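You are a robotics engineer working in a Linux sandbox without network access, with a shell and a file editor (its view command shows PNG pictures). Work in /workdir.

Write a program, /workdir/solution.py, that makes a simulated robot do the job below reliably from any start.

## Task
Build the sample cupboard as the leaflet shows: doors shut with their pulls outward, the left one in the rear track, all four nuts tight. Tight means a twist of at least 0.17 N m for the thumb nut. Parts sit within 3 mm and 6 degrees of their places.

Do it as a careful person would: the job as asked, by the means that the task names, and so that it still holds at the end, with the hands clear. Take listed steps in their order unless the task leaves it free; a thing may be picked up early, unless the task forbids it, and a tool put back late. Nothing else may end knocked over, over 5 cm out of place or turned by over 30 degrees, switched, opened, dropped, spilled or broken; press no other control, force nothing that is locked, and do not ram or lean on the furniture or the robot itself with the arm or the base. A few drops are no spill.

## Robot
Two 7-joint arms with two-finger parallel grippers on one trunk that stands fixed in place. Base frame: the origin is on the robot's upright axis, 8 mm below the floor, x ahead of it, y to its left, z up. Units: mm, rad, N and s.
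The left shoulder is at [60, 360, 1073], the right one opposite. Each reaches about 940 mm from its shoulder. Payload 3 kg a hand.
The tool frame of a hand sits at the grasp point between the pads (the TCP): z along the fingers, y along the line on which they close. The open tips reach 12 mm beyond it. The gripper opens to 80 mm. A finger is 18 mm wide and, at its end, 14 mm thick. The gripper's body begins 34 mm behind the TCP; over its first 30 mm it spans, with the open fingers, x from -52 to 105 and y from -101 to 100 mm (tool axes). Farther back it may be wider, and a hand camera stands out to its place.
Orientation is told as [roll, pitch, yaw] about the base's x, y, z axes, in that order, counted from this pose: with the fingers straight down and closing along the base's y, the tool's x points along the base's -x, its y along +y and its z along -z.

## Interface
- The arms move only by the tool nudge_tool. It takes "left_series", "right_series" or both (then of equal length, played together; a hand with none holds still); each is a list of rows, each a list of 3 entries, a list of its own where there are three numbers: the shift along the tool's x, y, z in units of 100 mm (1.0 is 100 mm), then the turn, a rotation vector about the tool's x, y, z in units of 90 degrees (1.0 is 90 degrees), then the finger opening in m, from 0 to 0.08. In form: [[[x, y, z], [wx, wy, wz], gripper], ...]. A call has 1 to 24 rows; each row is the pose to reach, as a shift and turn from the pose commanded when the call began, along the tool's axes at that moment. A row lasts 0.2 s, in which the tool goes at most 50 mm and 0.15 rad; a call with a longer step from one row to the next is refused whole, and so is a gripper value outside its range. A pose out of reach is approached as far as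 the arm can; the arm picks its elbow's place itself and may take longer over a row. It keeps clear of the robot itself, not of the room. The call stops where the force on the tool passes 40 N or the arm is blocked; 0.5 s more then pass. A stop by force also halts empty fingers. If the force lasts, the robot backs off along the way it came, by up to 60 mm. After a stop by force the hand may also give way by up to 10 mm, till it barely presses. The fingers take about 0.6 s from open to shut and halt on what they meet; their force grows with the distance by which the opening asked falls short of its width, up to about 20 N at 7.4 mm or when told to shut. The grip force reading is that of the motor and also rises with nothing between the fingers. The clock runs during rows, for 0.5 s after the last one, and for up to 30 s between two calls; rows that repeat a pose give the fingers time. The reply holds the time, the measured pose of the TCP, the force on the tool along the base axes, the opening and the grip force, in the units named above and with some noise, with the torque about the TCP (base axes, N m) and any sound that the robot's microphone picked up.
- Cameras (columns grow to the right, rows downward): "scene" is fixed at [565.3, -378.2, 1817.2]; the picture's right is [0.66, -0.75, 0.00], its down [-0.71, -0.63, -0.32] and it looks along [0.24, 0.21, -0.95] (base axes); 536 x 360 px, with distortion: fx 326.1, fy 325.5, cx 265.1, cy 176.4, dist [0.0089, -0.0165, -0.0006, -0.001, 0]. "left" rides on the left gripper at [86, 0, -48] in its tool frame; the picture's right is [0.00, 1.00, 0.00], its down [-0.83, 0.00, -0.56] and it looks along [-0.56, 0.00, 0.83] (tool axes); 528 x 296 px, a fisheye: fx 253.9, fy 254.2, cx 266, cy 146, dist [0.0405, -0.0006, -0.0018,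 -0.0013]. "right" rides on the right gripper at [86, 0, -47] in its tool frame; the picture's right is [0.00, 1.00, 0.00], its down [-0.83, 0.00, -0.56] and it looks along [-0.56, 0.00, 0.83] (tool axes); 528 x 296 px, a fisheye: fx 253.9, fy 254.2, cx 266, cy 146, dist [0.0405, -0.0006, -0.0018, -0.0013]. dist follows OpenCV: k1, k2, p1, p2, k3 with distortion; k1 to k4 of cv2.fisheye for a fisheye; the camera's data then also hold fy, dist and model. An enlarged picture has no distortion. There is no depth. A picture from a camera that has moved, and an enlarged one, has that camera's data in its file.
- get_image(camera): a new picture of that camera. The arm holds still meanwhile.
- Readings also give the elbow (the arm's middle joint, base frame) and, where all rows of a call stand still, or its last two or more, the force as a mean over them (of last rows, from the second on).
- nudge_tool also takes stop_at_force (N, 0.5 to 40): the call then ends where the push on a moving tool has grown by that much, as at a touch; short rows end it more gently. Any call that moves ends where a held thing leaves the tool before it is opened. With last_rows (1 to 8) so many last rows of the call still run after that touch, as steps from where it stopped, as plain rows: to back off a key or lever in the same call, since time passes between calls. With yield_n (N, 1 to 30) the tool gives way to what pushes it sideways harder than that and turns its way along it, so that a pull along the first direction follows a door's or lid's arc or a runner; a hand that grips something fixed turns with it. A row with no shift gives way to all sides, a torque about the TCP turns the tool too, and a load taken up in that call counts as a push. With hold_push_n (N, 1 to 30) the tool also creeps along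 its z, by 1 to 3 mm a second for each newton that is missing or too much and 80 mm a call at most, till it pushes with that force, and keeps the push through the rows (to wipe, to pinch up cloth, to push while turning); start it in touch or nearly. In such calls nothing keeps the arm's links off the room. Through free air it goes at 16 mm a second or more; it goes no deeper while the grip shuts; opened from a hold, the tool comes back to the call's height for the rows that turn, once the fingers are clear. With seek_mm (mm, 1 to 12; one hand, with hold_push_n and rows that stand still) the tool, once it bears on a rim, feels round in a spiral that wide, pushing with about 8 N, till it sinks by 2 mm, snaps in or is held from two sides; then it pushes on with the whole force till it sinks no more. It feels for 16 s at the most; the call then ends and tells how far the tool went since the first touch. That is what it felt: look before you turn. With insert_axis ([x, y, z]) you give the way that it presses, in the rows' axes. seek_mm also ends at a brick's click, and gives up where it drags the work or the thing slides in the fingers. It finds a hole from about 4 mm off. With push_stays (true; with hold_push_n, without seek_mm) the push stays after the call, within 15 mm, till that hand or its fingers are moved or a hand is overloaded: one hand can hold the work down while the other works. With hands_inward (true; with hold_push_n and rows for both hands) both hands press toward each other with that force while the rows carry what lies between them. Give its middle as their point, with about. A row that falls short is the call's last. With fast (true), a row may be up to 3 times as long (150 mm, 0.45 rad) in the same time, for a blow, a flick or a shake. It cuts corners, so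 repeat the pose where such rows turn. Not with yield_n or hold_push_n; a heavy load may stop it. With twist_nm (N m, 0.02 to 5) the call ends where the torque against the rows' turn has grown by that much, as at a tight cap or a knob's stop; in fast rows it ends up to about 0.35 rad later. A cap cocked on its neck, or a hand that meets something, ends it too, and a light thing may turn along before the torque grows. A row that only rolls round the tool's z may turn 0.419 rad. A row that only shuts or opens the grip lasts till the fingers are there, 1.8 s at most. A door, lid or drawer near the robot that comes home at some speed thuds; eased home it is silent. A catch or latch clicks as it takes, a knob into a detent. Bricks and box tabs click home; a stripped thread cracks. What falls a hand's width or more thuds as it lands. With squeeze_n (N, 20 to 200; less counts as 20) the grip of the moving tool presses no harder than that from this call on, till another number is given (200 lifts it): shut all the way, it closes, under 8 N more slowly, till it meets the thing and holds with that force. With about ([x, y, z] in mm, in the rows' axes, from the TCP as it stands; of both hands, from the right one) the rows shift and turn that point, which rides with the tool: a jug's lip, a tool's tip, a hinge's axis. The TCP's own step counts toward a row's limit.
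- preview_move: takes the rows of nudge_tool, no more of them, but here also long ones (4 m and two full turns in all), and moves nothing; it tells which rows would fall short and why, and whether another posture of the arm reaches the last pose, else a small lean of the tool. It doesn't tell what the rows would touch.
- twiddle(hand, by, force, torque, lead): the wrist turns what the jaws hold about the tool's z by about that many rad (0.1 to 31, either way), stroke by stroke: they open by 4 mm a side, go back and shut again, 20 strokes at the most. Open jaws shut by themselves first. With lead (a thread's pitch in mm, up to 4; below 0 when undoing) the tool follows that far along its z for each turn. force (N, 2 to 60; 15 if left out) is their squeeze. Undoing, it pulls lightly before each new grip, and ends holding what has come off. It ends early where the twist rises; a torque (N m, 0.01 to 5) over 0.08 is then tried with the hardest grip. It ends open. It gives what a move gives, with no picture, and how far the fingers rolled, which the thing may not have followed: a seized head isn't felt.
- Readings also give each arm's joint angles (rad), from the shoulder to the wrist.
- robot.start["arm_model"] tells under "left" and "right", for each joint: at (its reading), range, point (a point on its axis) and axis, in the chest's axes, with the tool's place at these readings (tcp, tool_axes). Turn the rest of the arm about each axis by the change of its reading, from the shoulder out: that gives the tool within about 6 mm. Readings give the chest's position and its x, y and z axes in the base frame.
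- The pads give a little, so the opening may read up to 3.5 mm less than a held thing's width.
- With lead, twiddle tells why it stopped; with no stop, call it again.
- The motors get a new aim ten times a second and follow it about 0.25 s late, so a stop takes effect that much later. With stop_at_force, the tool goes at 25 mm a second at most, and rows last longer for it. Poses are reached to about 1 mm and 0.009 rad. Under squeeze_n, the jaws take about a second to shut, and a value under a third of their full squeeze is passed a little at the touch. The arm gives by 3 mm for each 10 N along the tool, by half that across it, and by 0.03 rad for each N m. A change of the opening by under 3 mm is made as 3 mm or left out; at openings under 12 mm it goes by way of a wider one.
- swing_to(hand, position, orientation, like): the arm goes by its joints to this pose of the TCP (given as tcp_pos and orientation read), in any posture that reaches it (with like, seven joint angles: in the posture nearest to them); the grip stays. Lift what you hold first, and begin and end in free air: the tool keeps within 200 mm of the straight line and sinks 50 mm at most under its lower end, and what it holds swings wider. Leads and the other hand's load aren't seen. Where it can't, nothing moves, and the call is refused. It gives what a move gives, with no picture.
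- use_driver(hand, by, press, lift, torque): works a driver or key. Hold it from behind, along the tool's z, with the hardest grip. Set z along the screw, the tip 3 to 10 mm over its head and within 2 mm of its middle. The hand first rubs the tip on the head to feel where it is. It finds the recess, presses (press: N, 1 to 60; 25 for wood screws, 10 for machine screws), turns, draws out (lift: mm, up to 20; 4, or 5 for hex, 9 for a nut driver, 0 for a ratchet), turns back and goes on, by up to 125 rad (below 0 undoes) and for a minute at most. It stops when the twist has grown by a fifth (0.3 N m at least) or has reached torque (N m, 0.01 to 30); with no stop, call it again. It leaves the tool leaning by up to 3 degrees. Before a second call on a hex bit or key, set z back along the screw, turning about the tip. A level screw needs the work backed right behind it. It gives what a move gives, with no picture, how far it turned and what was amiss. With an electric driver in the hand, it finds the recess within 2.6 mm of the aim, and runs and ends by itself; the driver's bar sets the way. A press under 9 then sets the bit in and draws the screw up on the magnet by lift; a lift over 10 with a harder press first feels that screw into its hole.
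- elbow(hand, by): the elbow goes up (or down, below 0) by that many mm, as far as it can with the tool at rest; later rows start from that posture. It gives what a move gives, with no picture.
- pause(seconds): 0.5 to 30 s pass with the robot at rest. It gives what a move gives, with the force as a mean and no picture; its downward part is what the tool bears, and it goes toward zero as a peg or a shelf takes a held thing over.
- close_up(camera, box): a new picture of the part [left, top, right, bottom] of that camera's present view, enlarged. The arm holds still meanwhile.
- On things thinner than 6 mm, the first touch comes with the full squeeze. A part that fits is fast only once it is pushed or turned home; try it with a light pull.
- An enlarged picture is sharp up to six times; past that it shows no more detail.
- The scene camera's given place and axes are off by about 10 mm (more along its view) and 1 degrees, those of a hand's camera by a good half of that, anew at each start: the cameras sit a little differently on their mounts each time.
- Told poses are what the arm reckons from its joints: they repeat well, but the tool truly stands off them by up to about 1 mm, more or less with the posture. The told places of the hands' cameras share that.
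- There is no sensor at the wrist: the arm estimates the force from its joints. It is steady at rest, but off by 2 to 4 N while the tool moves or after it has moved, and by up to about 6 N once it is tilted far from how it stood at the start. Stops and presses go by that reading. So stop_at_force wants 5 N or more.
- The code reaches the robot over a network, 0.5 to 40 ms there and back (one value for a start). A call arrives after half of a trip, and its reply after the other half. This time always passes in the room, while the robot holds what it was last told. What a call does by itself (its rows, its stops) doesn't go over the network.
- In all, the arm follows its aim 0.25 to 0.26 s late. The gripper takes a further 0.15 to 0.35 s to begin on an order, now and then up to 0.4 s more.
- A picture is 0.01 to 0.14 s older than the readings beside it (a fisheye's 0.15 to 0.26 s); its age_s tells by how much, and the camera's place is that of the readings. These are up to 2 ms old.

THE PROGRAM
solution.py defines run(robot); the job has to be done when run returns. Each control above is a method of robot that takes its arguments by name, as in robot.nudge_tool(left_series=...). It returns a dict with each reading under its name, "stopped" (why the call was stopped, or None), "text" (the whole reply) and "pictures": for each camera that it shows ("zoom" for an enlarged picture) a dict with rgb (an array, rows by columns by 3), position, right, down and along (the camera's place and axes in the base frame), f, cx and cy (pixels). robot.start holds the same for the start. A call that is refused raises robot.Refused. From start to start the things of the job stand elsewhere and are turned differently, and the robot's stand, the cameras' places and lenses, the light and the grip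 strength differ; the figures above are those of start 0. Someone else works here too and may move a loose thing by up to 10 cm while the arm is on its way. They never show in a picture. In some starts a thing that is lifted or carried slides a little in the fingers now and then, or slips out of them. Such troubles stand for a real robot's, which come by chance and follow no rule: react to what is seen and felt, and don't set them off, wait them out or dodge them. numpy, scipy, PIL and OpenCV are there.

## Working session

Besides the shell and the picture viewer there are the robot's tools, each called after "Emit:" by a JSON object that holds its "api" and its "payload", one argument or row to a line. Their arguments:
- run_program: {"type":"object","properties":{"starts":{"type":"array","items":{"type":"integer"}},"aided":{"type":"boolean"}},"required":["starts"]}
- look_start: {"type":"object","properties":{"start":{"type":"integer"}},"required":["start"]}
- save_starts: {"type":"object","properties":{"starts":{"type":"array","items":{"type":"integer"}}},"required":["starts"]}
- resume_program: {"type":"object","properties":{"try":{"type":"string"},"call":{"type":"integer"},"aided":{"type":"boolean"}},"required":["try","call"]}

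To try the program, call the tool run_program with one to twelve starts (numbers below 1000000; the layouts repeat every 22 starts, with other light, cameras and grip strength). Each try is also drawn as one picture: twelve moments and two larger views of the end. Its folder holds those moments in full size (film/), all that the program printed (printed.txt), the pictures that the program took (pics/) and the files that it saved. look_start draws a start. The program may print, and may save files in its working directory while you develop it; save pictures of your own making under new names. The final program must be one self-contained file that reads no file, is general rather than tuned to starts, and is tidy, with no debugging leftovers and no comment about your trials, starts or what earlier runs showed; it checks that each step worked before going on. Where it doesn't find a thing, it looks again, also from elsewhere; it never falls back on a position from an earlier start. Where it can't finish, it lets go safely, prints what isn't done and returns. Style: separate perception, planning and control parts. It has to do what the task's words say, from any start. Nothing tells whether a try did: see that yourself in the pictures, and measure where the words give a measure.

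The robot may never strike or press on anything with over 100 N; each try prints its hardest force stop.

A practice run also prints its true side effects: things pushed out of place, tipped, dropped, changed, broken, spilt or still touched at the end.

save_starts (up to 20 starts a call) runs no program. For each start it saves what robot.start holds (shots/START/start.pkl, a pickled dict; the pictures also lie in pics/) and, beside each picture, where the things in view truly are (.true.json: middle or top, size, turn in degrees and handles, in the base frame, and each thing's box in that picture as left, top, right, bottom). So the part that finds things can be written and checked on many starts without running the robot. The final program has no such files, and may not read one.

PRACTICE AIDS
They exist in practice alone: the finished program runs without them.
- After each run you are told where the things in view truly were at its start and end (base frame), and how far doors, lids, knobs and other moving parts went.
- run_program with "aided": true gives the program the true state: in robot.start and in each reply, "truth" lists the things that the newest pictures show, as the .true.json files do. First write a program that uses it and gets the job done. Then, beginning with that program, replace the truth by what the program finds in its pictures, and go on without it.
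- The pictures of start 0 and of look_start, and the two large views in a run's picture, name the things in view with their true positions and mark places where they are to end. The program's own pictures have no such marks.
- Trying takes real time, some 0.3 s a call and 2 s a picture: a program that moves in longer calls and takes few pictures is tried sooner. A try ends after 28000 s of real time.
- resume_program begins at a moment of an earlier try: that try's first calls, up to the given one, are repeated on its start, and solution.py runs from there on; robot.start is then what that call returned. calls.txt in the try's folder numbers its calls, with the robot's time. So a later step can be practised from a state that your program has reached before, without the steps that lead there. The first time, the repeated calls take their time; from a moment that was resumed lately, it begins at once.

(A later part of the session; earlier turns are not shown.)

```bash
cd /workdir && cat src/40_plan.py
```

```text
# ======================================================================
# Planning: reach and free ways
# ======================================================================

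FULL_STRETCH = 715.0    # shoulder to wrist, a little short of the straight arm
TRAVEL_GAP = 10.0       # kept to the things on the way
ARM_GAP = 25.0          # kept between the arms


def along(point, z, y):
    """A pose at a point, with these axes."""
    frame = pose(point)
    frame[:3, :3] = np.array([np.cross(y, z), y, z]).T
    return frame


def hand_bodies(tool, gap):
    return [Body(shape, tool) for shape in (fingers(round(gap)), PALM, CAMERA)]


class Posture:
    """How an arm stands, elbow up, to hold its tool at a pose."""

    def __init__(self, arm, tool):
        self.arm, self.tool = arm, tool
        upper, lower = np.hypot(UPPER_ARM_LENGTH, ELBOW_OFFSET), np.hypot(FOREARM_LENGTH, ELBOW_OFFSET)
        axis = tool[:3, 2]
        flange = tool[:3, 3] - WRIST_TO_TCP * axis
        self.forearm = unit(flange - arm.shoulder)
        for _ in range(3):
            self.outward = unit(self.forearm - (self.forearm @ axis) * axis)
            self.wrist = flange - WRIST_OFFSET * self.outward
            self.stretch = np.linalg.norm(self.wrist - arm.shoulder)
            ahead = (self.wrist - arm.shoulder) / self.stretch
            above = unit(UP - ahead[2] * ahead)
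            to_elbow = min(upper, (upper ** 2 - lower ** 2 + self.stretch ** 2) / (2 * self.stretch))
            rise = np.sqrt(max(0.0, upper ** 2 - to_elbow ** 2))
            dip = np.arctan2(rise, self.stretch - to_elbow) + np.arctan(ELBOW_OFFSET / FOREARM_LENGTH)
            self.forearm = np.cos(dip) * ahead - np.sin(dip) * above
        climb = np.arctan2(rise, to_elbow) + np.arctan(ELBOW_OFFSET / UPPER_ARM_LENGTH)
        self.upper_arm = np.cos(climb) * ahead + np.sin(climb) * above
        self.bend = np.arctan2(self.forearm @ self.outward, self.forearm @ axis)
        self.roll = wrap(np.arctan2(self.outward @ tool[:3, 1], -self.outward @ tool[:3, 0]) - np.mean(arm.roll_range))
        self.spare_roll = np.ptp(arm.roll_range) / 2 - abs(self.roll)

    @property
    def strain(self):
        """Zero for an easy posture; infinite where the arm can't take it."""
        if not 250 < self.stretch < FULL_STRETCH or self.bend < 0.25 or self.spare_roll < 0.2:
            return np.inf
        return (max(0.0, self.stretch - 670) / 40) ** 2 + max(0.0, 0.6 - self.spare_roll) + max(0.0, 0.6 - self.bend)

    def bodies(self, gap):
        """The hand first, the upper arm last."""
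        forearm = along(self.wrist, self.forearm, self.arm.sign * np.cross(self.tool[:3, 2], self.outward))
        upper_arm = along(self.arm.shoulder, self.upper_arm, unit(np.cross(self.upper_arm, UP)))
        return hand_bodies(self.tool, gap) + [Body(WRIST, forearm @ pose(turn=(np.pi / 2, 0, 0))),
                                              Body(FOREARM, forearm), Body(UPPER_ARM, upper_arm)]


class Space:
    """Where an arm can go with its fingers so far open and a load, given in the tool's frame."""

    def __init__(self, arm, obstacles, gap, load=None, other_arm=(), arm_gap=ARM_GAP):
        self.arm, self.gap, self.load, self.arm_gap = arm, gap, load, arm_gap
        self.obstacles = Solids(obstacles)
        self.other_arm = Solids(other_arm) if other_arm else None

    def strain(self, tool, margin=TRAVEL_GAP):
        """The posture's strain; infinite where it comes nearer to a thing than margin."""
        posture = Posture(self.arm, tool)
        if posture.strain == np.inf:
            return np.inf
        bodies = ([Body(self.load.shape, tool @ self.load.pose)] if self.load else []) + posture.bodies(self.gap)
        if Solids(bodies[:-1]).clearance(self.obstacles, margin) < margin:
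            return np.inf
        if self.other_arm and Solids(bodies).clearance(self.other_arm, self.arm_gap) < self.arm_gap:
            return np.inf
        return posture.strain

    def clear_above(self, tool, least=0.0):
        """The lowest pose, straight above tool by least or more, from which the arm can travel."""
        for height in least + np.arange(0.0, 200.0, 12.0):
            if self.strain(raised(tool, height), TRAVEL_GAP + 1) < np.inf:
                return raised(tool, height)
        return None

    def _way(self, stops):
        """Close poses through the stops, turning the way that the wrist allows; None if blocked."""
        frames = []
        for start, end in zip(stops, stops[1:]):
            leg = between(start, end, 22, 0.07)
            rolls = [Posture(self.arm, frame).roll for frame in [start, *leg[::6], end]]
            extra = 2 * np.pi * np.round((np.unwrap(rolls)[-1] - rolls[-1]) / (2 * np.pi))
            if extra:
                shares = np.linspace(0, 1, 81)[1:]
                leg = [spun(stepped(start, step_between(start, end) * share), extra * share) for share in shares]
            frames += leg if max(distance(start, end)) > 1e-6 else []
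        order = [frame for first in (3, 1, 2, 0) for frame in frames[first::4]]
        return frames if all(self.strain(frame) < np.inf for frame in order) else None

    def route(self, start, end):
        """A free way up, across and down, as a list of close poses; None if there is none."""
        def over(frame, height, pull):
            inward = unit((self.arm.shoulder - frame[:3, 3])[:2]) * pull
            near = Posture(self.arm, frame).stretch < 600
            return at(*(0 * inward if near else inward), height - frame[2, 3]) @ frame

        if self.strain(end) == np.inf:
            return None
        for rise, pull in sorted(itertools.product((0, 45, 90, 140, 200), (0, 30, 70)), key=sum):
            up, down = (over(frame, max(start[2, 3], end[2, 3]) + rise, pull) for frame in (start, end))
            for turning_place in ([], [placed(up, down[:3, 3])], [placed(down, up[:3, 3])]):
                frames = self._way([start, up, *turning_place, down, end])
                if frames is not None:
                    return frames
        return None


# ======================================================================
# Planning: grasps
# ======================================================================

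TILTS = (0.0, 0.15, -0.15, 0.3, -0.3, 0.45, -0.45, 0.6, -0.6)
LEANS = tuple(np.linspace(-0.42, 0.42, 15))
LOOKOUT = 55.0          # how far over a grasp the hand takes its last look


@dataclass
class Handling:
    """How a kind of part is taken.

    spots are where the pads' middle may go, best first, and yaws how the hand may be
    turned there. tilts are about the line on which the fingers close and stay in the
    grasp. leans are across it: they only add reach, and the part takes them on as it
    comes free after lift mm.
    """
    thickness: float
    opening: float
    spots: list
    lift: float
    yaws: tuple = (0.0, np.pi)
    tilts: tuple = TILTS
    leans: tuple = (0.0,)

    def grasps(self, square):
        """(cost, pick, grasp), cheapest first: the tool's pose on the part as it is taken and as it is held."""
        found = []
        for (rank, spot), yaw, tilt, lean in itertools.product(
                enumerate(self.spots), self.yaws, (0.0,) if square else self.tilts, self.leans):
            turn = at(yaw=yaw) @ pose(turn=(0, tilt, 0)) @ FINGERS_DOWN @ at(z=-PAD_MIDDLE)
            found.append((0.1 * rank + 0.5 * abs(tilt) + 3 * tilt ** 2 + 3 * abs(lean),
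                          pose(spot, (lean, 0, 0)) @ turn, at(*spot) @ turn))
        return sorted(found, key=lambda grasp: grasp[0])


def panel_handling(shape, offsets):
    return Handling(8, 34, [(x, 0, shape.height - 8) for x in offsets], 34, leans=LEANS)


def even_turns(count):
    return tuple(2 * np.pi * k / count for k in range(count))


HANDLING = {
    BASE: Handling(14, 36, [(0, 0, FLOOR + 10)], 0, (np.pi / 2, -np.pi / 2), (0.0,)),
    POST: Handling(26, 46, [(0, 0, POST_HEIGHT - 7.5)], 60, even_turns(4)),
    BACK: panel_handling(BACK, (0, 30, -30)),
    SIDE: panel_handling(SIDE, (0, 15, -15)),
    DIVIDER: panel_handling(DIVIDER, (10, -10, 20, -20, 28, -28)),
    DOOR: panel_handling(DOOR, (0, 20, -20)),
    SHELF: Handling(5, 24, [(x, 36.5 * s, 22) for x in (0, 20, -20, 45, -45, 70, -70) for s in SIGNS], 40,
                    tilts=TILTS[:3], leans=LEANS),
    TOP: Handling(14, 44, [(0, 0, 39.3)], 30),
    NUT: Handling(24, 42, [(0, 0, 11.5)], 30, even_turns(16), TILTS[:5]),
}


@dataclass
class Transfer:
    """How an arm takes a part to a goal; pick and grasp are tool poses in the part's frame."""
    cost: float
    arm: object
    part: Body
    pick: np.ndarray
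    grasp: np.ndarray
    goal: np.ndarray


def transfers_in_reach(arms, part, place, hover, square, dearest):
    """The ways to take a part to a place that the arms' joints allow, easiest first."""
    def strain(arm, tool, height):
        posture = Posture(arm, tool)
        return max(posture.strain, Posture(arm, raised(tool, height)).strain) + 0.02 * abs(posture.roll) + (
            max(0.0, -arm.sign * tool[1, 3]) / 400) ** 2

    goals = [place @ at(yaw=yaw) for yaw in even_turns(part.shape.symmetry or 8)]
    waiting = []
    for (cost, pick, grasp), arm in itertools.product(HANDLING[part.shape].grasps(square), arms):
        while waiting and waiting[0].cost <= cost:
            yield waiting.pop(0)
        cost += strain(arm, part.pose @ pick, LOOKOUT) if cost < dearest else 0
        for goal in goals if cost < dearest else ():
            total = cost + strain(arm, goal @ grasp, hover) + 0.03 * distance(part.pose, goal)[1]
            waiting += [Transfer(total, arm, part, pick, grasp, goal)] if total < dearest else []
        waiting.sort(key=lambda transfer: transfer.cost)
    yield from waiting


def plan_transfer(arms, part, place, hover, obstacles, square=False, dearest=np.inf):
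    """The easiest way to bring a part down on a place from hover mm above it, or None."""
    handling, others = HANDLING[part.shape], without(obstacles, part)
    spaces = {arm: Space(arm, others, handling.opening) for arm in arms}
    for transfer in transfers_in_reach(arms, part, place, hover, square, dearest):
        pick, put = part.pose @ transfer.pick, transfer.goal @ transfer.grasp
        if (all(clearance(hand_bodies(tool, 0)[1:], [part]) > 4 for tool in (pick, part.pose @ transfer.grasp))
                and all(spaces[transfer.arm].strain(raised(tool, height), margin) < np.inf
                        for height in (0, 15, 35, 55) for tool, margin in ((pick, 2.0), (put, 1.0)))):
            return transfer
    return None


def plan_fitting(arms, seat, parts, base, obstacles, dearest=np.inf):
    """The easiest transfer of one of the parts to a seat on a base at that pose, or None."""
    transfers = [plan_transfer(arms, part, raised(base @ seat.pose, seat.drop), seat.hover - seat.drop,
                               obstacles, seat.shape is NUT, dearest) for part in parts]
    return min(filter(None, transfers), key=lambda transfer: transfer.cost, default=None)


# ======================================================================
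# Planning: where to look from
# ======================================================================

STANDS = ((150, 190), (210, 190), (270, 210), (330, 240), (410, 270))    # a camera's distance and height


@dataclass(eq=False)
class Station:
    """A tool pose for looking at something from a bearing."""
    tool: np.ndarray
    bearing: float
    worth: float

    def worth_beside(self, others):
        """What it adds to the best match among other stations."""
        return self.worth * max(other.worth * (0.02 + abs(np.sin(self.bearing - other.bearing))) for other in others)


def plan_stations(space, probes, blockers):
    """For each bearing, the best tool pose from which the camera sees some of each set of points."""
    camera, points = space.arm.camera, np.concatenate(probes)
    splits = np.cumsum([len(probe) for probe in probes])[:-1]
    middle = np.mean([(probe.min(0) + probe.max(0)) / 2 for probe in probes], axis=0)
    stations = []
    for bearing in even_turns(24):
        options = []
        for (reach, height), swivel, pitch in itertools.product(STANDS, (0, 0.45, -0.45), (0.3, 0)):
            tool = (at(*middle, yaw=bearing) @ at(-reach, 0, height, swivel) @ pose(turn=(0, -pitch, 0))
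                    @ FINGERS_DOWN @ at(*-camera.mount[:3, 3]))
            if len(options) < 5 and space.strain(tool, 2 * TRAVEL_GAP) < 1:
                shares = [seen.mean() for seen in np.split(camera.would_see(tool, points, blockers), splits)]
                options.append(Station(tool, bearing, np.prod(shares) ** (1 / len(shares)) / np.hypot(reach, height)))
        stations += sorted((option for option in options if option.worth > 0), key=lambda option: option.worth)[-1:]
    return stations


def probes_on(*bodies):
    """Some points on the bodies' edges."""
    points = np.concatenate([apply(body.pose, body.shape.edges_from(np.array([1e3, 0, 1e3]))[0]) for body in bodies])
    return points[np.random.default_rng(0).permutation(len(points))[:80]]


# ======================================================================
# Planning: room to work in
# ======================================================================

EASY_REACH = 740.0
EDGE_GAP = 8.0          # kept to the table's front edge
NUT_ROOM = 35.0         # what a tilted hand needs between a nut and the cupboard


def obstacles_at(seat, base, scene):
    """What will stand on the table, with the base at that pose, when it is the seat's turn."""
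    done = [other for step in itertools.takewhile(lambda step: seat not in step, STEPS) for other in step]
    return ([Body(BASE, base), *scene.fixtures, *scene.room] + [Body(other.shape, base @ other.pose) for other in done]
            + [part for part in scene.loose if all(part.shape is not other.shape for other in done)])


def overreach(arms, points):
    reach = np.array([np.linalg.norm((points - arm.shoulder)[:, :2], axis=1) for arm in arms])
    return ((reach - EASY_REACH).clip(0) / 60) ** 2


def swept(body, frame):
    return [Body(body.shape, between_frame) for between_frame in between(body.pose, frame, 25, 0.1)]


def is_in_the_way(nut, base, workplace):
    return clearance([nut], [Body(BASE, workplace)]) < NUT_ROOM or clearance([nut], swept(base, workplace)) < 6


def plan_workplace(arms, scene, movable):
    """Where to draw the bare base so that both arms reach it and the shelf; the movable nuts may make way."""
    base = scene.base
    others = without(scene.obstacles, base, *movable, *scene.room[:1])
    gaps = [min(NUT_ROOM, clearance([base], [other]) - 0.5) for other in others]

    shelf, = scene.spare(SHELF)
    room = 120 + 50 * np.sqrt(overreach(arms, shelf.middle[None] - (50, 0, 0)).min())

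    def cost(frame):
        there = [Body(BASE, frame)]
        length, angle = distance(base.pose, frame)
        return (overreach(arms, apply(frame, np.c_[ROD_PLACES, np.zeros(4)])).sum()
                + ((room - clearance(there, [shelf], room)) / 25) ** 2
                + 0.3 * sum(clearance(there, [nut]) < NUT_ROOM for nut in movable) + 0.002 * length + angle)

    frames = []
    for aside, yaw in itertools.product(range(-100, 101, 20), (0, -0.07, 0.07, -0.15, 0.15)):
        frame = spun(at(*aside * scene.corner[:3, 1]) @ base.pose, yaw)
        spare = scene.edge_gap(Body(BASE, frame)) - EDGE_GAP
        frames += [at(*-ahead * scene.corner[:3, 0]) @ frame for ahead in np.linspace(min(0, spare), spare, 8)]
    for frame in sorted(frames, key=cost):
        if (all(clearance([Body(BASE, frame)], [other]) >= gap for other, gap in zip(others, gaps))
                and clearance(swept(base, frame), others) >= min(6.0, *gaps)):
            return frame
    return base.pose


def plan_parking(arms, part, seats, workplace, scene):
    """A transfer to a free spot from where the part can go to one of the seats in its turn, or None."""
    others = without(scene.obstacles, part)
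    arms_now = [arm for arm in arms if plan_transfer([arm], part, part.pose, LOOKOUT, others)]
    later = without(obstacles_at(seats[0], workplace, scene), part)
    taken = Solids(without(others, *scene.room[:1]) + swept(scene.base, workplace))
    cupboard = Solids([Body(BASE, workplace)])
    aside = apply(inverse(scene.corner), np.concatenate([thing.corners for thing in scene.things]))[:, 1]
    spots = [scene.corner @ at(ahead, y, 0, yaw) for ahead in range(30, 420, 15)
             for y in np.arange(aside.min() - 30, aside.max() + 30, 20)
             for yaw in ([0] if part.shape is NUT else np.pi / 2 + np.array([0, 0.3, -0.3, np.pi / 2]))]

    def cost(spot):
        return np.linalg.norm((part.pose - spot)[:3, 3]) / 200 + overreach(arms, spot[None, :3, 3]).clip(0, 0.5).sum()

    for spot in sorted(spots, key=cost) if arms_now else ():
        there = Body(part.shape, spot)
        if (scene.edge_gap(there) > EDGE_GAP and overreach(arms_now, spot[None, :3, 3]).min() < 3
                and Solids([there]).clearance(cupboard, 55) >= 55 and Solids([there]).clearance(taken, 14) >= 14):
            transfer = (any(plan_fitting(arms, seat, [there], workplace, later, 1.5) for seat in seats)
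                        and plan_transfer(arms_now, part, spot, LOOKOUT, others))
            if transfer:
                return transfer
    return None
```

```bash
cd /workdir && cat src/50_control.py src/52_mover.py src/54_survey.py
```

```text
# ======================================================================
# Control
# ======================================================================

ROW_LENGTH, ROW_ANGLE, ROWS_A_CALL = 45.0, 0.142, 20
WIDE_OPEN = 80.0


class Camera:
    """A hand's fisheye camera."""

    def __init__(self, picture, tool):
        self.mount = inverse(tool) @ camera_pose(picture)
        self.offset = Offset(np.eye(4))
        self.focal = picture["f"]
        self.centre = np.array([picture["cx"], picture["cy"]])
        self.distortion = np.r_[np.array(picture["dist"])[3::-1], 1.0]
        self.size = np.array(np.shape(picture["rgb"])[1::-1])

    def pose(self, tool):
        return tool @ self.mount @ self.offset.pose

    def pixels(self, tool, points):
        local = apply(inverse(self.pose(tool)), points)
        angle = np.minimum(1.4, np.arctan2(np.linalg.norm(local[:, :2], axis=1), local[:, 2]))
        radius = self.focal * angle * np.polyval(self.distortion, angle ** 2)
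        return self.centre + radius[:, None] * unit(local[:, :2])

    def would_see(self, tool, points, bodies):
        """Which points would be in the picture, with none of the bodies before them."""
        pixels = self.pixels(tool, points)
        seen = ((pixels > 4) & (pixels < self.size - 4)).all(1)
        return unhidden(points, seen, self.pose(tool)[:3, 3], [*hand_bodies(tool, WIDE_OPEN)[:2], *bodies], -0.3)


class Link:
    """The robot's two arms; every reply updates the readings of both."""

    def __init__(self, robot):
        self.robot = robot
        self.arms = [Arm(self, side, robot.start) for side in SIDES]

    def other(self, arm):
        return without(self.arms, arm)[0]

    def call(self, control, **arguments):
        try:
            reply = getattr(self.robot, control)(**arguments)
        except self.robot.Refused as refusal:
            raise Trouble(f"the robot refused {control}: {refusal}") from refusal
        for arm in self.arms:
            arm.read(reply)
        return reply


class Arm:
    """One arm: its readings, the pose last commanded, its camera and what it holds."""

    def __init__(self, link, side, start):
        self.link, self.side = link, side
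        self.sign = 1 if side == "left" else -1
        self.part = self.hold = None
        self.read(start)
        self.aim, self.opening = self.tool, min(self.gap, WIDE_OPEN)
        self.at_rest = True
        model = start["arm_model"][side]
        self.shoulder = start["chest position"] + np.array(model["point"][0]) @ np.array(start["chest axes"])
        self.roll_range = model["range"][-1]
        self.camera = Camera(start["pictures"][side], self.tool)
        self.homes = [self.before_shoulder(250, inward, 110) for inward in (80, -30, -150)]

    def before_shoulder(self, ahead, inward, up):
        """The pose with the fingers down at this offset from the shoulder."""
        return pose(self.shoulder + (ahead, -self.sign * inward, up)) @ FINGERS_DOWN

    def read(self, reply):
        if f"{self.side}_tcp_pos" in reply:
            turn = Rotation.from_euler("xyz", reply[f"{self.side}_orientation"]).as_rotvec()
            self.stands_at(pose(reply[f"{self.side}_tcp_pos"], turn) @ FINGERS_DOWN)
            self.force = np.array(reply[f"{self.side}_contact_force"])
            self.moment = np.array(reply[f"{self.side}_moment"])
            self.gap = max(0.0, reply[f"{self.side}_finger_gap"])

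    def stands_at(self, tool):
        self.tool = tool
        if self.part:
            self.part.pose = tool @ self.hold

    @property
    def load(self):
        """What the hand holds, in the tool's frame."""
        return Body(self.part.shape, self.hold) if self.part else None

    def bodies(self, tool=None):
        """The arm and its load, as they stand or as they would with the tool elsewhere."""
        tool = self.tool if tool is None else tool
        return Posture(self, tool).bodies(self.gap) + ([Body(self.part.shape, tool @ self.hold)] if self.part else [])

    def follow(self, frames, **limits):
        """Leads the tool through the poses, one a row; tells whether it got to the end."""
        for first in range(0, len(frames), ROWS_A_CALL):
            batch = frames[first:first + ROWS_A_CALL]
            steps = [step_between(self.aim, frame) for frame in batch]
            rows = [[(step[:3] / 100).tolist(), (step[3:] / (np.pi / 2)).tolist(), self.opening / 1000] for step in steps]
            reply = self.link.call("nudge_tool", **{f"{self.side}_series": rows}, **limits)
            arrived = not reply["stopped"] and not any("out of reach" in key for key in reply)
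            self.aim, self.at_rest = batch[-1] if arrived else self.tool, False
            if self.part and self.gap < HANDLING[self.part.shape].thickness / 2:
                name, self.part = self.part.shape.name, None
                raise Dropped(f"the {name} slipped out of the fingers")
            if not arrived:
                return False
        return True

    def move(self, goal, row=ROW_LENGTH, **limits):
        return self.follow(between(self.aim, goal, row, ROW_ANGLE), **limits)

    def travel(self, frames):
        """Follows a route of close poses, as fast as rows allow but gently at both ends."""
        rows = [self.aim]
        for k, (frame, following) in enumerate(zip(frames, frames[1:])):
            length, angle = distance(rows[-1], following)
            if length > ROW_LENGTH or angle > ROW_ANGLE or k in (0, len(frames) - 2):
                rows.append(frame)
        return self.follow(rows[1:] + frames[-1:])

    def set_fingers(self, opening):
        """Opens or shuts the fingers and waits till they have stopped."""
        self.opening = opening
        self.follow([self.aim] * 3)
        for _ in range(4):
            before = self.gap
            if abs(self.gap - opening) < 3:
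                return
            self.follow([self.aim])
            if abs(self.gap - before) < 0.5:
                return

    def rest(self):
        if not self.at_rest:
            self.link.call("pause", seconds=0.7)
            for arm in self.link.arms:
                arm.at_rest = True

    def _close_up(self, box):
        for arm in self.link.arms:
            arm.rest()
        picture = self.link.call("close_up", camera=self.side, box=np.ravel(box).tolist())["pictures"]["zoom"]
        self.stands_at(camera_pose(picture) @ inverse(self.camera.mount))
        return picture

    def exact_tool(self):
        """The tool's pose as told with a picture, which is steadier than the readings."""
        self._close_up([self.camera.centre - 20, self.camera.centre + 20])
        return self.tool

    def look(self, *targets, offset=None):
        """An enlarged view of each set of points that lies before the camera."""
        views = []
        for points in targets:
            pixels = self.camera.pixels(self.tool, points)
            box = np.clip([pixels.min(0) - 4, pixels.max(0) + 4], 0, self.camera.size)
            if (box[1] - box[0]).min() >= 8:
                picture = self._close_up(box)
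                arms = hand_bodies(self.tool, self.gap)[:2] + self.link.other(self).bodies()[:6]
                views.append(View(picture, offset or self.camera.offset, arms))
        return views


class Mover:
    """Takes the arms about the scene on free ways."""

    def __init__(self, link, scene):
        self.link, self.scene = link, scene

    def space(self, arm, others_tools=(None,), arm_gap=ARM_GAP):
        """Where the arm can go while the other one stands as it does, or at any of these poses."""
        other = self.link.other(arm)
        return Space(arm, without(self.scene.obstacles, arm.part, other.part), arm.opening or arm.gap, arm.load,
                     [body for tool in others_tools for body in other.bodies(tool)], arm_gap)

    def alone(self, arm):
        return self.space(arm, ())

    def try_to_go(self, arm, goal):
        """Goes there if there is a free way, and tells whether there was."""
        route = self.space(arm).route(arm.aim, goal)
        if route and not arm.travel(route):
            raise Trouble(f"the {arm.side} arm was stopped on its way")
        return route is not None

    def go(self, arm, goal):
        """Goes there; the other arm makes way if need be."""
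        other = self.link.other(arm)
        for home in [None, *other.homes]:
            if (home is None or self.try_to_go(other, home)) and self.try_to_go(arm, goal):
                return
        raise Trouble(f"the {arm.side} arm has no free way")

    def park(self, arm):
        self.go(arm, arm.homes[0])

    def make_way(self, arm, tools):
        """Takes the other arm back, as far as it takes to be clear of this one at all these poses."""
        other = self.link.other(arm)
        homes = [home for home in other.homes if self.alone(other).strain(home) < np.inf]
        clear = [home for home in homes
                 if all(clearance(arm.bodies(tool), other.bodies(home)) > ARM_GAP + 10 for tool in tools)]
        self.go(other, (clear or homes[-1:] or other.homes)[0])

    def go_over(self, arm, tool, least, then=()):
        """Goes to at least so high over a pose, with the other arm clear of it and of the poses after."""
        above = self.alone(arm).clear_above(tool, least)
        if above is None:
            raise Trouble(f"the {arm.side} hand has no room to come down")
        self.make_way(arm, [tool, above, *then])
        self.go(arm, above)

    def rise(self, arm, least=0.0):
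        """Goes straight up till the arm can travel."""
        above = self.alone(arm).clear_above(arm.aim, least)
        if above is None or not arm.move(above, 15):
            raise Trouble(f"the {arm.side} hand can't rise")


# ======================================================================
# Looking round
# ======================================================================

USUAL_TABLE = 745.0
OVERLOOKS = ((340, 120, 130), (440, 160, 110), (280, 80, 170))      # ahead of, inside and above the shoulder
# Where the base is seen from to calibrate a camera: bearing, distance, height and the hand's turn.
CALIBRATION_STANDS = ((0.0, 200, 330, (0, 0, 0)), (0.3, 130, 270, (0, 0, 0.5)), (0.0, 230, 260, (0, -0.45, 0)),
                      (-0.5, 150, 280, (0, 0, -0.4)), (-0.7, 110, 330, (0.4, 0, 0)), (-1.5, 120, 300, (0, 0, 0)),
                      (-0.3, 260, 300, (0, -0.2, 0.4)), (0.3, 280, 340, (0, -0.2, -0.3)))


def overlook(arm, table):
    """Views of the table before a hand, tile by tile, and a last one of what stands behind."""
    x, y = arm.tool[:2, 3]
    tiles = [(around(x + ahead, 340), around(y + arm.sign * aside, 330), (table, table + 60))
             for ahead in (100, 420) for aside in (-220, 80, 380)]
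    return arm.look(*[list(itertools.product(*tile)) for tile in [*tiles, ((600, 1200), span(800), (table, table + 150))]])


def first_look(link):
    """Looks over the table, from elsewhere too, till the base is seen: the scene and each hand's views."""
    for spot in OVERLOOKS:
        for arm in sorted(link.arms, key=lambda arm: arm.sign * arm.tool[1, 3]):
            goal = arm.before_shoulder(*spot)
            if not (arm.move(raised(arm.aim, max(0.0, goal[2, 3] - arm.aim[2, 3] - 80))) and arm.move(goal)):
                raise Trouble(f"the {arm.side} arm was stopped on its way up")
        looks = [overlook(arm, USUAL_TABLE) for arm in link.arms]
        for views in looks:
            base = find_base(views[:-1], USUAL_TABLE)
            if base:
                return Scene(base), looks
    raise Trouble("the cupboard's base is nowhere to be seen")


class Scout:
    """Takes the cameras where they are needed and keeps the scene up to date."""

    def __init__(self, mover):
        self.mover, self.link, self.scene = mover, mover.link, mover.scene

    def calibrate(self, arm):
        """Finds how the hand's camera sits on its mount, from views of the base and of the fingers."""
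        base, offset = self.scene.base, arm.camera.offset
        self.mover.park(self.link.other(arm))
        ahead = np.arctan2(*(base.middle - arm.shoulder)[1::-1])
        views = []
        for bearing, reach, height, turn in CALIBRATION_STANDS:
            tool = (at(*base.pose[:3, 3], yaw=ahead + arm.sign * bearing)
                    @ pose((-reach, 0, height), np.array(turn) * (arm.sign, 1, arm.sign)) @ FINGERS_DOWN)
            if len(views) < 6 and self.mover.try_to_go(arm, tool):
                views += arm.look(base.corners)
        finger_view, = arm.look(apply(arm.tool, list(itertools.product((-9, 12), span(arm.gap + 52), (-8, 22)))))
        finger_view.arms = []
        marks = Body(finger_marks(round(arm.gap)), arm.tool)
        for _ in range(3):
            score = reconcile([(base, views), (marks, [finger_view])],
                              {base: (8, 8, 8, 0.002, 0.002, 0.05), offset: (8, 8, 8, 0.015, 0.015, 0.015)})
            dbg("calibrated", arm.side, len(views), round(score, 2), ps(base.pose), step_between(at(), offset.pose) * K6)  #DBG
            if score > SEEN:
                base.pose = upright(base.pose)
                return base.pose[2, 3]
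        raise Trouble(f"the {arm.side} camera could not be calibrated")

    def survey(self, looks):
        """Calibrates the cameras and finds the kit, beginning with the views that showed the base."""
        self.scene.table = np.mean([self.calibrate(arm) for arm in self.link.arms])
        for spot in [*OVERLOOKS[1:], OVERLOOKS[0], None]:
            if take_stock(self.scene, [view for views in looks for view in views[:-1]], [views[-1] for views in looks]):
                return
            looks = spot and self.look_round(spot)
        raise Trouble("not all parts of the kit are to be seen")

    def look_round(self, spot):
        looks = []
        for arm in self.link.arms:
            self.mover.park(arm)
        for arm in self.link.arms:
            self.mover.try_to_go(arm, arm.before_shoulder(*spot))
            looks.append(overlook(arm, self.scene.table))
        return looks

    def visit(self, space, probes, count):
        """Takes a hand to so many stations that show the probes from different sides; yields at each."""
        arm, been = space.arm, []
        stations = plan_stations(space, probes, self.scene.things + self.link.other(arm).bodies()[:6])
        while stations and len(been) < count:
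            station = max(stations, key=lambda s: s.worth_beside(been or stations) if count > 1 else s.worth)
            stations.remove(station)
            arm.opening = WIDE_OPEN
            if self.mover.try_to_go(arm, station.tool):
                dbg("  station", arm.side, round(np.degrees(station.bearing)), round(1e3 * station.worth, 1), len(stations))  #DBG
                been.append(station)
                yield
        if not been:
            raise Trouble(f"the {arm.side} hand found no place to look from")

    def check_facing(self, arm, part):
        """Makes sure which way round a loose part stands."""
        self.mover.park(self.link.other(arm))
        telltales = [Body(TELLTALES[part.shape], part.pose @ turn) for turn in (at(), HALF_TURN)]
        evidence = 0.0
        for _ in self.visit(self.mover.space(arm), [probes_on(*telltales)], 2):
            views = arm.look(part.corners)
            self.measure(part, views)
            evidence += facing_evidence(part, views, self.scene.things)
            dbg("  facing", part.shape.name, round(evidence), ps(part.pose))  #DBG
            keep("facing", views=views, part=part, scene=self.scene)  #DBG
            if abs(evidence) > 15:
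                break
        if evidence < 0:
            part.pose = part.pose @ HALF_TURN

    def measure(self, part, views):
        """Measures a resting part where it was last seen."""
        fit = locate(part, views, (3, 3, 0.7, 0.01, 0.004, 0.03), self.scene.things)
        dbg("  measured", part.shape.name, round(fit.score, 2), step_between(part.pose, fit.pose) * K6)  #DBG
        keep("measure", views=views, part=part, scene=self.scene)  #DBG
        if fit.score < SEEN:
            raise Trouble(f"the {part.shape.name} isn't where it was")
        part.pose = fit.pose

    def sight(self, worker, seat, tools):
        """The other hand measures the held part against the cupboard, clear of the worker at these poses."""
        watcher, part, scene = self.link.other(worker), worker.part, self.scene
        rods = apply(scene.base.pose, [(x + 4 * s, y + 4 * s, ROD_TIP - down)
                                       for x, y in ROD_PLACES for s in SIGNS for down in (0, 8, 16)])
        apart = np.linalg.norm((rods - part.middle)[:, :2], axis=1)
        rods = rods[apart < apart.min() + 40]
        space = self.mover.space(watcher, [None, *tools], ARM_GAP + 15)
        views, offsets = [], []
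        for _ in self.visit(space, [probes_on(part), probes_on(scene.base), rods], 2):
            offsets.append(Offset(watcher.camera.offset.pose))
            views += watcher.look(scene.base.corners, np.vstack([part.corners, part.corners - 50 * UP]),
                                  offset=offsets[-1])
        tool = worker.exact_tool()
        keep("sight", views=views, part=part, scene=scene, tool=tool, seat=seat, offsets=offsets)  #DBG
        measure_held(scene, part, tool, [scene.fitted[post] for post in seat.posts], views, offsets)
        dbg("  held", step_between(worker.hold, inverse(tool) @ part.pose) * K6)  #DBG
        worker.hold = inverse(tool) @ part.pose
```

```bash
cd /workdir && cat src/56_fitter.py src/60_job.py dev/hooks.py dev/rehearse.py dev/log.py dev/vis.py dev/ed.py dev/all.sh
```

```text
# ======================================================================
# Handling the parts
# ======================================================================

TOUCH = 6.0             # the push that counts as a touch
DRAG = 12.0             # the push that a part may need to slide
TIGHT = 0.3             # the twist given to the nuts
PITCH = 1.0
SEARCH = [(0, 0)] + [(radius * np.sin(angle), radius * np.cos(angle))
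                     for radius in (0.8, 1.5) for angle in np.pi / 4 * np.array([0, 4, 2, 6, 1, 5, 3, 7])]


class Fitter:
    """Takes parts up, sets them down and puts them into their seats."""

    def __init__(self, scout):
        self.scout, self.mover, self.link, self.scene = scout, scout.mover, scout.link, scout.scene

    def grasp(self, transfer):
        arm, part, handling = transfer.arm, transfer.part, HANDLING[transfer.part.shape]
        dbg("take", part.shape.name, arm.side, round(transfer.cost, 2), ps(transfer.pick @ FINGERS_DOWN))  #DBG
        arm.opening = handling.opening
        self.mover.go_over(arm, part.pose @ transfer.pick, LOOKOUT, [raised(transfer.goal @ transfer.grasp, 150)])
        self.scout.measure(part, arm.look(part.corners))
        pick = part.pose @ transfer.pick
        if not (arm.move(raised(pick, 25), 15) and arm.move(pick, 5, stop_at_force=DRAG)):
            raise Trouble(f"the fingers met something over the {part.shape.name}")
        arm.set_fingers(0)
        dbg("  gripped", arm.gap, arm.force)  #DBG
        if not -4 < arm.gap - handling.thickness < 5:
            raise Trouble(f"the fingers missed the {part.shape.name}")
        arm.part, arm.hold = part, inverse(transfer.grasp)

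    def take(self, transfer):
        arm, lift = transfer.arm, HANDLING[transfer.part.shape].lift
        self.grasp(transfer)
        if not arm.move(raised(arm.aim, lift), 5, stop_at_force=2 * DRAG):
            raise Trouble(f"the {arm.part.shape.name} doesn't come free")
        dbg("  lifted", arm.gap, arm.force)  #DBG
        self.mover.rise(arm)

    def let_go(self, arm, place):
        """Leaves the held part at that pose."""
        part, arm.part = arm.part, None
        part.pose = place
        arm.set_fingers(HANDLING[part.shape].thickness + 14)
        self.mover.rise(arm, 30)

    def set_down(self, arm, place):
        self.mover.go_over(arm, place @ inverse(arm.hold), 12)
        arm.move(raised(place, 8) @ inverse(arm.hold), 15)
        arm.move(raised(arm.aim, -9.5), 1.5, stop_at_force=TOUCH)
        self.let_go(arm, place)

    def draw_base(self, transfer):
        arm = transfer.arm
        self.grasp(transfer)
        arm.follow(between(arm.aim, raised(transfer.goal @ transfer.grasp, 1), 5, 0.02), stop_at_force=2 * DRAG)
        base = upright(arm.part.pose)
        self.let_go(arm, raised(base, self.scene.table - base[2, 3]))

    def present(self, transfer, seat):
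        """Brings the held part over its seat and measures it there; gives the pose in which it goes down."""
        arm = transfer.arm
        self.mover.go(arm, raised(transfer.goal, seat.hover + 4) @ inverse(arm.hold))
        return self.take_aim(arm, seat)

    def take_aim(self, arm, seat):
        def nearest():
            place = self.scene.place_of(seat) @ at(seat.slide)
            if not seat.shape.symmetry:
                return place @ at(yaw=yaw_of(inverse(place) @ arm.part.pose))
            return min((place @ at(yaw=yaw) for yaw in even_turns(seat.shape.symmetry)),
                       key=lambda turned: distance(turned, arm.part.pose)[1])

        self.scout.sight(arm, seat, [raised(nearest(), height) @ inverse(arm.hold) for height in (0, seat.hover / 2)])
        return nearest()

    def align(self, arm, goal):
        """Brings the held part's foot to a pose, as near as the arm's steps allow."""
        if not arm.move(goal @ inverse(arm.hold), 5, stop_at_force=DRAG):
            raise Trouble(f"the {arm.part.shape.name} met something on its way down")
        arm.exact_tool()
        miss = (goal - arm.part.pose)[:2, 3]
        if np.linalg.norm(miss) > 0.5:
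            arm.move(at(*miss, (arm.aim - arm.tool)[2, 3]) @ arm.tool)
            arm.exact_tool()
        dbg("  aligned", np.round(np.linalg.norm(miss), 2), step_between(goal, arm.part.pose) * K6, arm.force)  #DBG

    def enter(self, arm, place, mouth):
        """Feels the part's foot into a close fit that begins mouth mm over its place."""
        for shift in SEARCH:
            self.align(arm, raised(place @ at(*shift), mouth + 3))
            start, rest = arm.aim, arm.force
            free = arm.move(raised(start, -7.5), 1.0, stop_at_force=TOUCH)
            height = (arm.part.pose - place)[2, 3] - mouth
            dbg("  enter", np.round(shift, 1), free, round(height, 1), arm.force - rest, arm.moment)  #DBG
            if height < -3:
                return
            arm.move(start, 3)
        raise Trouble(f"the {arm.part.shape.name} doesn't go in")

    def sink(self, arm, place, drop):
        """Lowers the part along its guides till it stands, or is drop mm over its place."""
        def height():
            return (arm.part.pose - place)[2, 3] - drop

        arm.move(raised(arm.aim, (0 if drop else 2.5) - height()), 4, stop_at_force=DRAG)
        dbg("  sunk", round(height(), 1), arm.force, arm.moment)  #DBG
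        if not drop:
            arm.move(raised(arm.aim, -4.5), 1.0, stop_at_force=TOUCH)
        dbg("  seated", round(height(), 1), arm.force, arm.moment)  #DBG
        if height() > 2:
            raise Trouble(f"the {arm.part.shape.name} jams")

    def insert(self, transfer, seat):
        arm, part = transfer.arm, transfer.part
        self.take(transfer)
        place = self.present(transfer, seat)
        if part.shape is POST:
            self.enter(arm, place, ROD_TIP - FLOOR)
        arm.move(placed(place, np.r_[place[:2, 3], arm.part.pose[2, 3]]) @ inverse(arm.hold), 5)
        if part.shape is NUT:
            self.screw_on(arm, place, seat.depth)
        else:
            self.enter(arm, place, seat.depth)
            self.sink(arm, place, seat.drop)
        if seat.slide:
            place = place @ at(-seat.slide)
            arm.move(raised(arm.aim, 2.5))
            arm.move(at(*(place - arm.part.pose)[:2, 3]) @ arm.aim, 1.0, stop_at_force=TOUCH)
        self.let_go(arm, place)
        self.scene.loose.remove(part)
        self.scene.fitted[seat] = part

    def screw_on(self, arm, place, depth):
        self.align(arm, raised(place, depth + 3))
        arm.move(raised(arm.aim, -7.5), 1.0, stop_at_force=TOUCH)
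        dbg("  touched", (arm.part.pose - place)[:3, 3], arm.force)  #DBG
        self.mover.make_way(arm, [spun(arm.tool, yaw) for yaw in even_turns(8)])
        for _ in range(8):
            reply = self.link.call("twiddle", hand=arm.side, by=31, lead=PITCH, torque=TIGHT)
            dbg("  twiddle", (arm.part.pose - place)[:3, 3], arm.force, arm.gap, reply["stopped"], extra(reply))  #DBG
            arm.aim = arm.tool
            if reply["stopped"]:
                break


# ======================================================================
# The job
# ======================================================================


class Job:
    """Builds the cupboard in the leaflet's order."""

    def __init__(self, link, scene):
        self.link, self.scene, self.arms = link, scene, link.arms
        self.mover = Mover(link, scene)
        self.scout = Scout(self.mover)
        self.fitter = Fitter(self.scout)

    def put_aside(self, part, seats, workplace):
        """Moves a part to where it is out of the way and can be taken in its turn; tells whether there was room."""
        transfer = plan_parking(self.arms, part, seats, workplace, self.scene)
        if transfer:
            dbg("aside", ps(part.pose), ps(transfer.goal))  #DBG
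            self.fitter.take(transfer)
            self.fitter.set_down(transfer.arm, transfer.goal)
        return bool(transfer)

    def make_room(self):
        """Draws the bare base to where both arms reach it, away from the shelf."""
        scene, movable = self.scene, self.scene.spare(NUT)
        workplace = plan_workplace(self.arms, scene, movable)
        while nuts := [nut for nut in movable if is_in_the_way(nut, scene.base, workplace)]:
            movable.remove(nuts[0])
            if not self.put_aside(nuts[0], NUT_SEATS, workplace):
                workplace = plan_workplace(self.arms, scene, movable)
        dbg("workplace", ps(scene.base.pose), ps(workplace))  #DBG
        transfer = plan_transfer(self.arms, scene.base, workplace, 0, scene.obstacles)
        if transfer and distance(scene.base.pose, workplace)[0] > 10:
            self.fitter.draw_base(transfer)

    def plan(self, seat, parts):
        """The transfer of one of the parts to the seat; where there is none, a part is set nearer first."""
        scene = self.scene
        for part in [None, *parts]:
            if part is None or self.put_aside(part, [seat], scene.base.pose):
                transfer = plan_fitting(self.arms, seat, parts, scene.base.pose, scene.obstacles)
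                if transfer:
                    return transfer
        raise Trouble(f"no arm can bring the {seat.name} to its place")

    def fit_one(self, seats):
        """Fits the part that is hardest to bring to its seat."""
        transfers = {seat: self.plan(seat, self.scene.spare(seat.shape)) for seat in seats}
        seat = max(seats, key=lambda seat: transfers[seat].cost)
        dbg("==", seat.name)  #DBG
        transfer = transfers[seat]
        if seat.shape in TELLTALES:
            self.scout.check_facing(transfer.arm, transfer.part)
            transfer = self.plan(seat, [transfer.part])
        self.fitter.insert(transfer, seat)

    def build(self):
        for step in STEPS:
            while seats := without(step, *self.scene.fitted):
                keep("job", job=self)  #DBG
                self.fit_one(seats)
        for arm in self.arms:
            self.mover.park(arm)


def run(robot):
    link = Link(robot)
    scene, looks = first_look(link)
    job = Job(link, scene)
    job.scout.survey(looks)
    keep("start", job=job)  #DBG
    job.make_room()
    job.build()
# dev only
import sys, os, time, pickle, traceback
sys.path.insert(0, '/workdir/dev'); sys.path.insert(0, '/workdir')
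from log import Logged, load
from mont import mont
cv2.setNumThreads(1)
np.set_printoptions(precision=2, suppress=True, linewidth=200)
K6 = np.array([1, 1, 1, 1e3, 1e3, 1e3])
DEV = dict(robot=None, log=None, shots=0)
def ps(T): return '(%.1f %.1f %.1f|%.3f %.3f y%.2f)' % (*T[:3, 3], *(T[:2, 2]), np.degrees(yaw_of(T)))
def dbg(*a):
    r = DEV['robot']
    if r is None:
        if DEV.get('loud'): print(*a)
        return
    print('[%d %.0fs c%.0f]' % (r.n, r.clock, time.process_time()), *a, file=DEV['log'], flush=True)
def registry():
    g = globals(); reg = {}
    for k, v in list(g.items()):
        if isinstance(v, Shape) and k.isupper(): reg['shape:' + v.name] = v
    for step in STEPS:
        for seat in step: reg['seat:' + seat.name] = seat
    return reg
def _view_state(v):
    d = {k: x for k, x in v.__dict__.items() if k not in ('edges', 'edge_distances', 'image')}
    return d
def _view_set(v, d):
    v.__dict__.update(d); v.image = cv2.GaussianBlur(np.float32(cv2.imread(d['file'])[:, :, ::-1]), (0, 0), 0.6)
_view_init = View.__init__
def _view_new(v, picture, *a, **k):
    _view_init(v, picture, *a, **k); v.file = picture.get('file')
View.__init__, View.__getstate__, View.__setstate__ = _view_new, _view_state, _view_set
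def save(name, obj):
    ids = {id(v): k for k, v in registry().items()}; g = globals()
    class P(pickle.Pickler):
        def persistent_id(s, o):
            if isinstance(o, Logged): return 'robot'
            if isinstance(o, type) and g.get(o.__name__) is o and o.__module__ == Shape.__module__: return 'class:' + o.__name__
            return ids.get(id(o))
    with open(name, 'wb') as f: P(f).dump(obj)
def restore(name):
    reg = registry(); g = globals()
    class U(pickle.Unpickler):
        def persistent_load(s, k): return DEV['robot'] if k == 'robot' else g[k[6:]] if k.startswith('class:') else reg[k]
    with open(name, 'rb') as f: return U(f).load()
def keep(tag, **things):
    if DEV['robot'] is not None: save('%s_%04d.pkl' % (tag, DEV['robot'].n), things)
def draw(view, bodies, others=(), k=1):
    im = cv2.resize(np.clip(view.image, 0, 255).astype(np.uint8)[:, :, ::-1], None, fx=k, fy=k, interpolation=cv2.INTER_CUBIC).copy()
    for b in bodies:
        o = Outline(b, view, [c for c in [*bodies, *others] if c is not b])
        if not len(o): continue
        o.find_edges(4); s = o.matches(np.zeros(len(o)), 0.9)[1]
        for p, q in zip(o.pixels, s):
            x, y = np.round((p + .5) * k - .5).astype(int); im[y:y + 2, x:x + 2] = (0, 255, 0) if q > 0.4 else (0, 0, 255)
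    return im
NAMES = {'cupboard base': BASE, 'corner post': POST, 'back panel': BACK, 'side panel': SIDE, 'sliding door': DOOR, 'divider panel': DIVIDER, 'lipped shelf': SHELF, 'cupboard top': TOP, 'thumb nut': NUT}
def check(bodies, truth):
    return [int(min([np.linalg.norm(b.middle - t['centre']) for b in bodies if b.shape is NAMES[t['name']]], default=999) + .5) for t in truth if t['name'] in NAMES]
_run = run
def run(robot):
    DEV['robot'] = Logged(robot); DEV['log'] = open('dbg.txt', 'w')
    try:
        if RESUME: resume(restore(RESUME))
        else: _run(DEV['robot'])
    except Exception:
        dbg(traceback.format_exc()); print(traceback.format_exc()[-300:])
    dbg('end')
def extra(r): return {k: v for k, v in r.items() if k not in ('text', 'pictures', 'truth', 'stopped', 'clock') and not k.startswith(('left_', 'right_', 'chest'))}
def resume(D):
    job = D['job']
    for arm in job.arms: arm.read(DEV['robot'].start)
    if 'start_' in RESUME.split('/')[-1]: job.make_room()
    job.build()
def blockers(arm, tool, gap, obstacles, margin, load=None):
    P = Posture(arm, tool)
    if P.strain == np.inf: return ['posture %.0f b%.2f r%.2f' % (P.stretch, P.bend, P.spare_roll)]
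    return ['%s/%s %.0f' % (b.shape.name, o.shape.name, c) for b in P.bodies(gap) + ([Body(load.shape, tool @ load.pose)] if load else []) for o in obstacles for c in [clearance([b], [o])] if c < margin]
def why(arms, part, place, hover, obstacles, square=False, n=6):
    others = without(obstacles, part); out = []
    for T in itertools.islice(transfers_in_reach(arms, part, place, hover, square, np.inf), 60):
        o = HANDLING[part.shape].opening
        a, b = blockers(T.arm, part.pose @ T.pick, o, others, 2), blockers(T.arm, T.goal @ T.grasp, o, others, 1)
        own = min(clearance(hand_bodies(part.pose @ g, 0)[1:], [part]) for g in (T.pick, T.grasp))
        out.append((-min([own] + [float(x.split()[-1]) for x in a + b]), '%s %.2f %s own %.0f pick %s put %s' % (T.arm.side, T.cost, ps(T.pick @ FINGERS_DOWN), own, a[:3], b[:3])))
    print(len(out), 'options'); [print('  ', o[1]) for o in sorted(out)[:n]]
"""kinematic rehearsal of the plan with a fake robot"""
exec(open('/workdir/dev/vis.py').read())
ROWS=[0]
def follow(s,frames,**k):
    ROWS[0]+=len(frames)+2.5
    for a,b in zip([s.aim]+list(frames),frames):
        d=distance(a,b); assert d[0]<50 and d[1]<0.15,d
        if Posture(s,b).stretch>FULL_STRETCH+3 or abs(Posture(s,a).roll-Posture(s,b).roll)>1: print('   !! posture',s.side,ps(b),Posture(s,b).stretch,Posture(s,a).roll,Posture(s,b).roll)
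    s.aim=frames[-1]; s.stands_at(s.aim); s.gap=s.opening if s.opening else TH[0]; return True
TH=[8]; Arm.follow=follow; Arm.rest=lambda s:None; Arm.exact_tool=lambda s:s.tool; Arm.look=lambda s,*a,**k:[]
def meas(s,part,views): TH[0]=HANDLING[part.shape].thickness
Scout.measure=meas; measure_held=lambda *a:1; facing_evidence=lambda *a:30
Link.call=lambda s,c,**k:dict(stopped='x')
OUT=[]
def dbg(*a):
    if DEV.get('loud'): print('%.0f'%(time.time()-t),*a)
    if a[0]=='take': OUT.append('%s:%s%.1f'%(a[1].split()[0][:4],a[2][0],a[3]))
    if a[0]=='workplace': OUT.append(a[1][:13]+a[2][:13])
def chart_image(scene,ghost=()):
    im=np.full((260,480,3),255,np.uint8); k=0.3; P=lambda p:(int(240-p[1]*k),int(260-(p[0]-280)*k))
    for bodies,col in ((ghost,(200,200,200)),(scene.things+scene.room[:1],(0,0,0))):
        for b in bodies: cv2.polylines(im,[cv2.convexHull(np.array([P(p) for p in b.corners]))],True,col,1)
    for sy in (360,-360): cv2.circle(im,P((60,sy)),int(780*k),(200,200,255),1)
    return im
if __name__=='__main__':
  DEV['loud']='-v' in sys.argv
  for S in [a for a in sys.argv[1:] if a!='-v']:
    if S.isdigit(): scene,link=restore(f'/tmp/S{S}.pkl'); job=Job(link,scene)
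    else: job=restore(S)['job']; scene=job.scene
    for a in job.arms: a.homes=[a.before_shoulder(250,i,110) for i in (80,-30,-150)]
    t=time.time(); OUT.clear(); ROWS[0]=0; ghost=[Body(b.shape,b.pose) for b in scene.things]
    try:
        try:
            if not scene.fitted: job.make_room()
        finally: cv2.imwrite('/tmp/map%s.png'%(S if S.isdigit() else ''),chart_image(scene,ghost)); OUT.append('[%.0fs]'%(time.time()-t))
        job.build()
    except Exception as e: save(f'/tmp/F{S[-3:]}.pkl',dict(job=job)); OUT.append('TROUBLE '+str(e)+' @'+'>'.join(f.name for f in traceback.extract_tb(e.__traceback__)[2:]))
    print(S,*OUT,'| %.0f s cpu, %.0f s robot'%(time.time()-t,ROWS[0]*.2),flush=True)
"""dev only: record every call, and load a record again"""
import pickle, glob, cv2, time, copy, os, numpy as np
class Logged:
    def __init__(s, robot):
        s._r=robot; s.Refused=robot.Refused; s.start=robot.start; s._f=open('log.pkl','wb'); s.n=0; s.clock=0; s.truth=None
        os.makedirs('v',exist_ok=True); s._put('start',{},robot.start)
    def _put(s,name,kw,r):
        if isinstance(r,dict):
            r=dict(r); r['pictures']={c:{k:v for k,v in p.items() if k!='rgb'} for c,p in r.get('pictures',{}).items()}
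        pickle.dump((name,kw,r),s._f); s._f.flush()
    def __getattr__(s,name):
        if name.startswith('_'): raise AttributeError(name)
        f=getattr(s._r,name)
        def g(**kw):
            s.n+=1
            try: r=f(**kw)
            except s.Refused as e:
                s._put(name,kw,str(e)); raise
            s.clock=r.get('clock',s.clock)
            for c,p in r.get('pictures',{}).items():
                p['file']=os.path.abspath('v/%04d_%s.png'%(s.n,c)); cv2.imwrite(p['file'],np.asarray(p['rgb'],np.uint8)[:,:,::-1])
            if r.get('truth'): s.truth=r['truth']
            s._put(name,kw,r); return r
        return g
def load(d):
    out=[]
    with open(d+'/log.pkl','rb') as f:
        while True:
            try: out.append(pickle.load(f))
            except Exception: break
    return out
import os
os.environ['OMP_NUM_THREADS']=os.environ['OPENBLAS_NUM_THREADS']='1'
import glob
RESUME=None
for f in sorted(glob.glob('/workdir/src/*.py'))+['/workdir/dev/hooks.py']: exec(compile(open(f).read(),f,'exec'))
def sub(p,*pairs):
    p='/workdir/src/'+p; s=open(p).read()
    for a,b in zip(pairs[::2],pairs[1::2]):
        assert s.count(a)==1,(p,a,s.count(a)); s=s.replace(a,b)
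    open(p,'w').write(s)
def cut(p,start,new,end=None):
    p='/workdir/src/'+p; s=open(p).read(); i=s.index(start); j=s.index(end,i+1) if end else len(s)
    open(p,'w').write(s[:i]+new+s[j:])
cd /workdir; timeout 560 python3 dev/rehearse.py $(seq 110 120) > /tmp/r1 2>&1 & timeout 560 python3 dev/rehearse.py $(seq 121 131) > /tmp/r2 2>&1; wait
cat /tmp/r1 /tmp/r2 | sed -E 's/[a-z]+:[lr]0\.[0-7] //g; s/thum:/n/g; s/corn:/p/g; s/\.[0-9]( |\()/ /g'; python3 mont.py /tmp/a.png 4 0.85 /tmp/map1*.png
```

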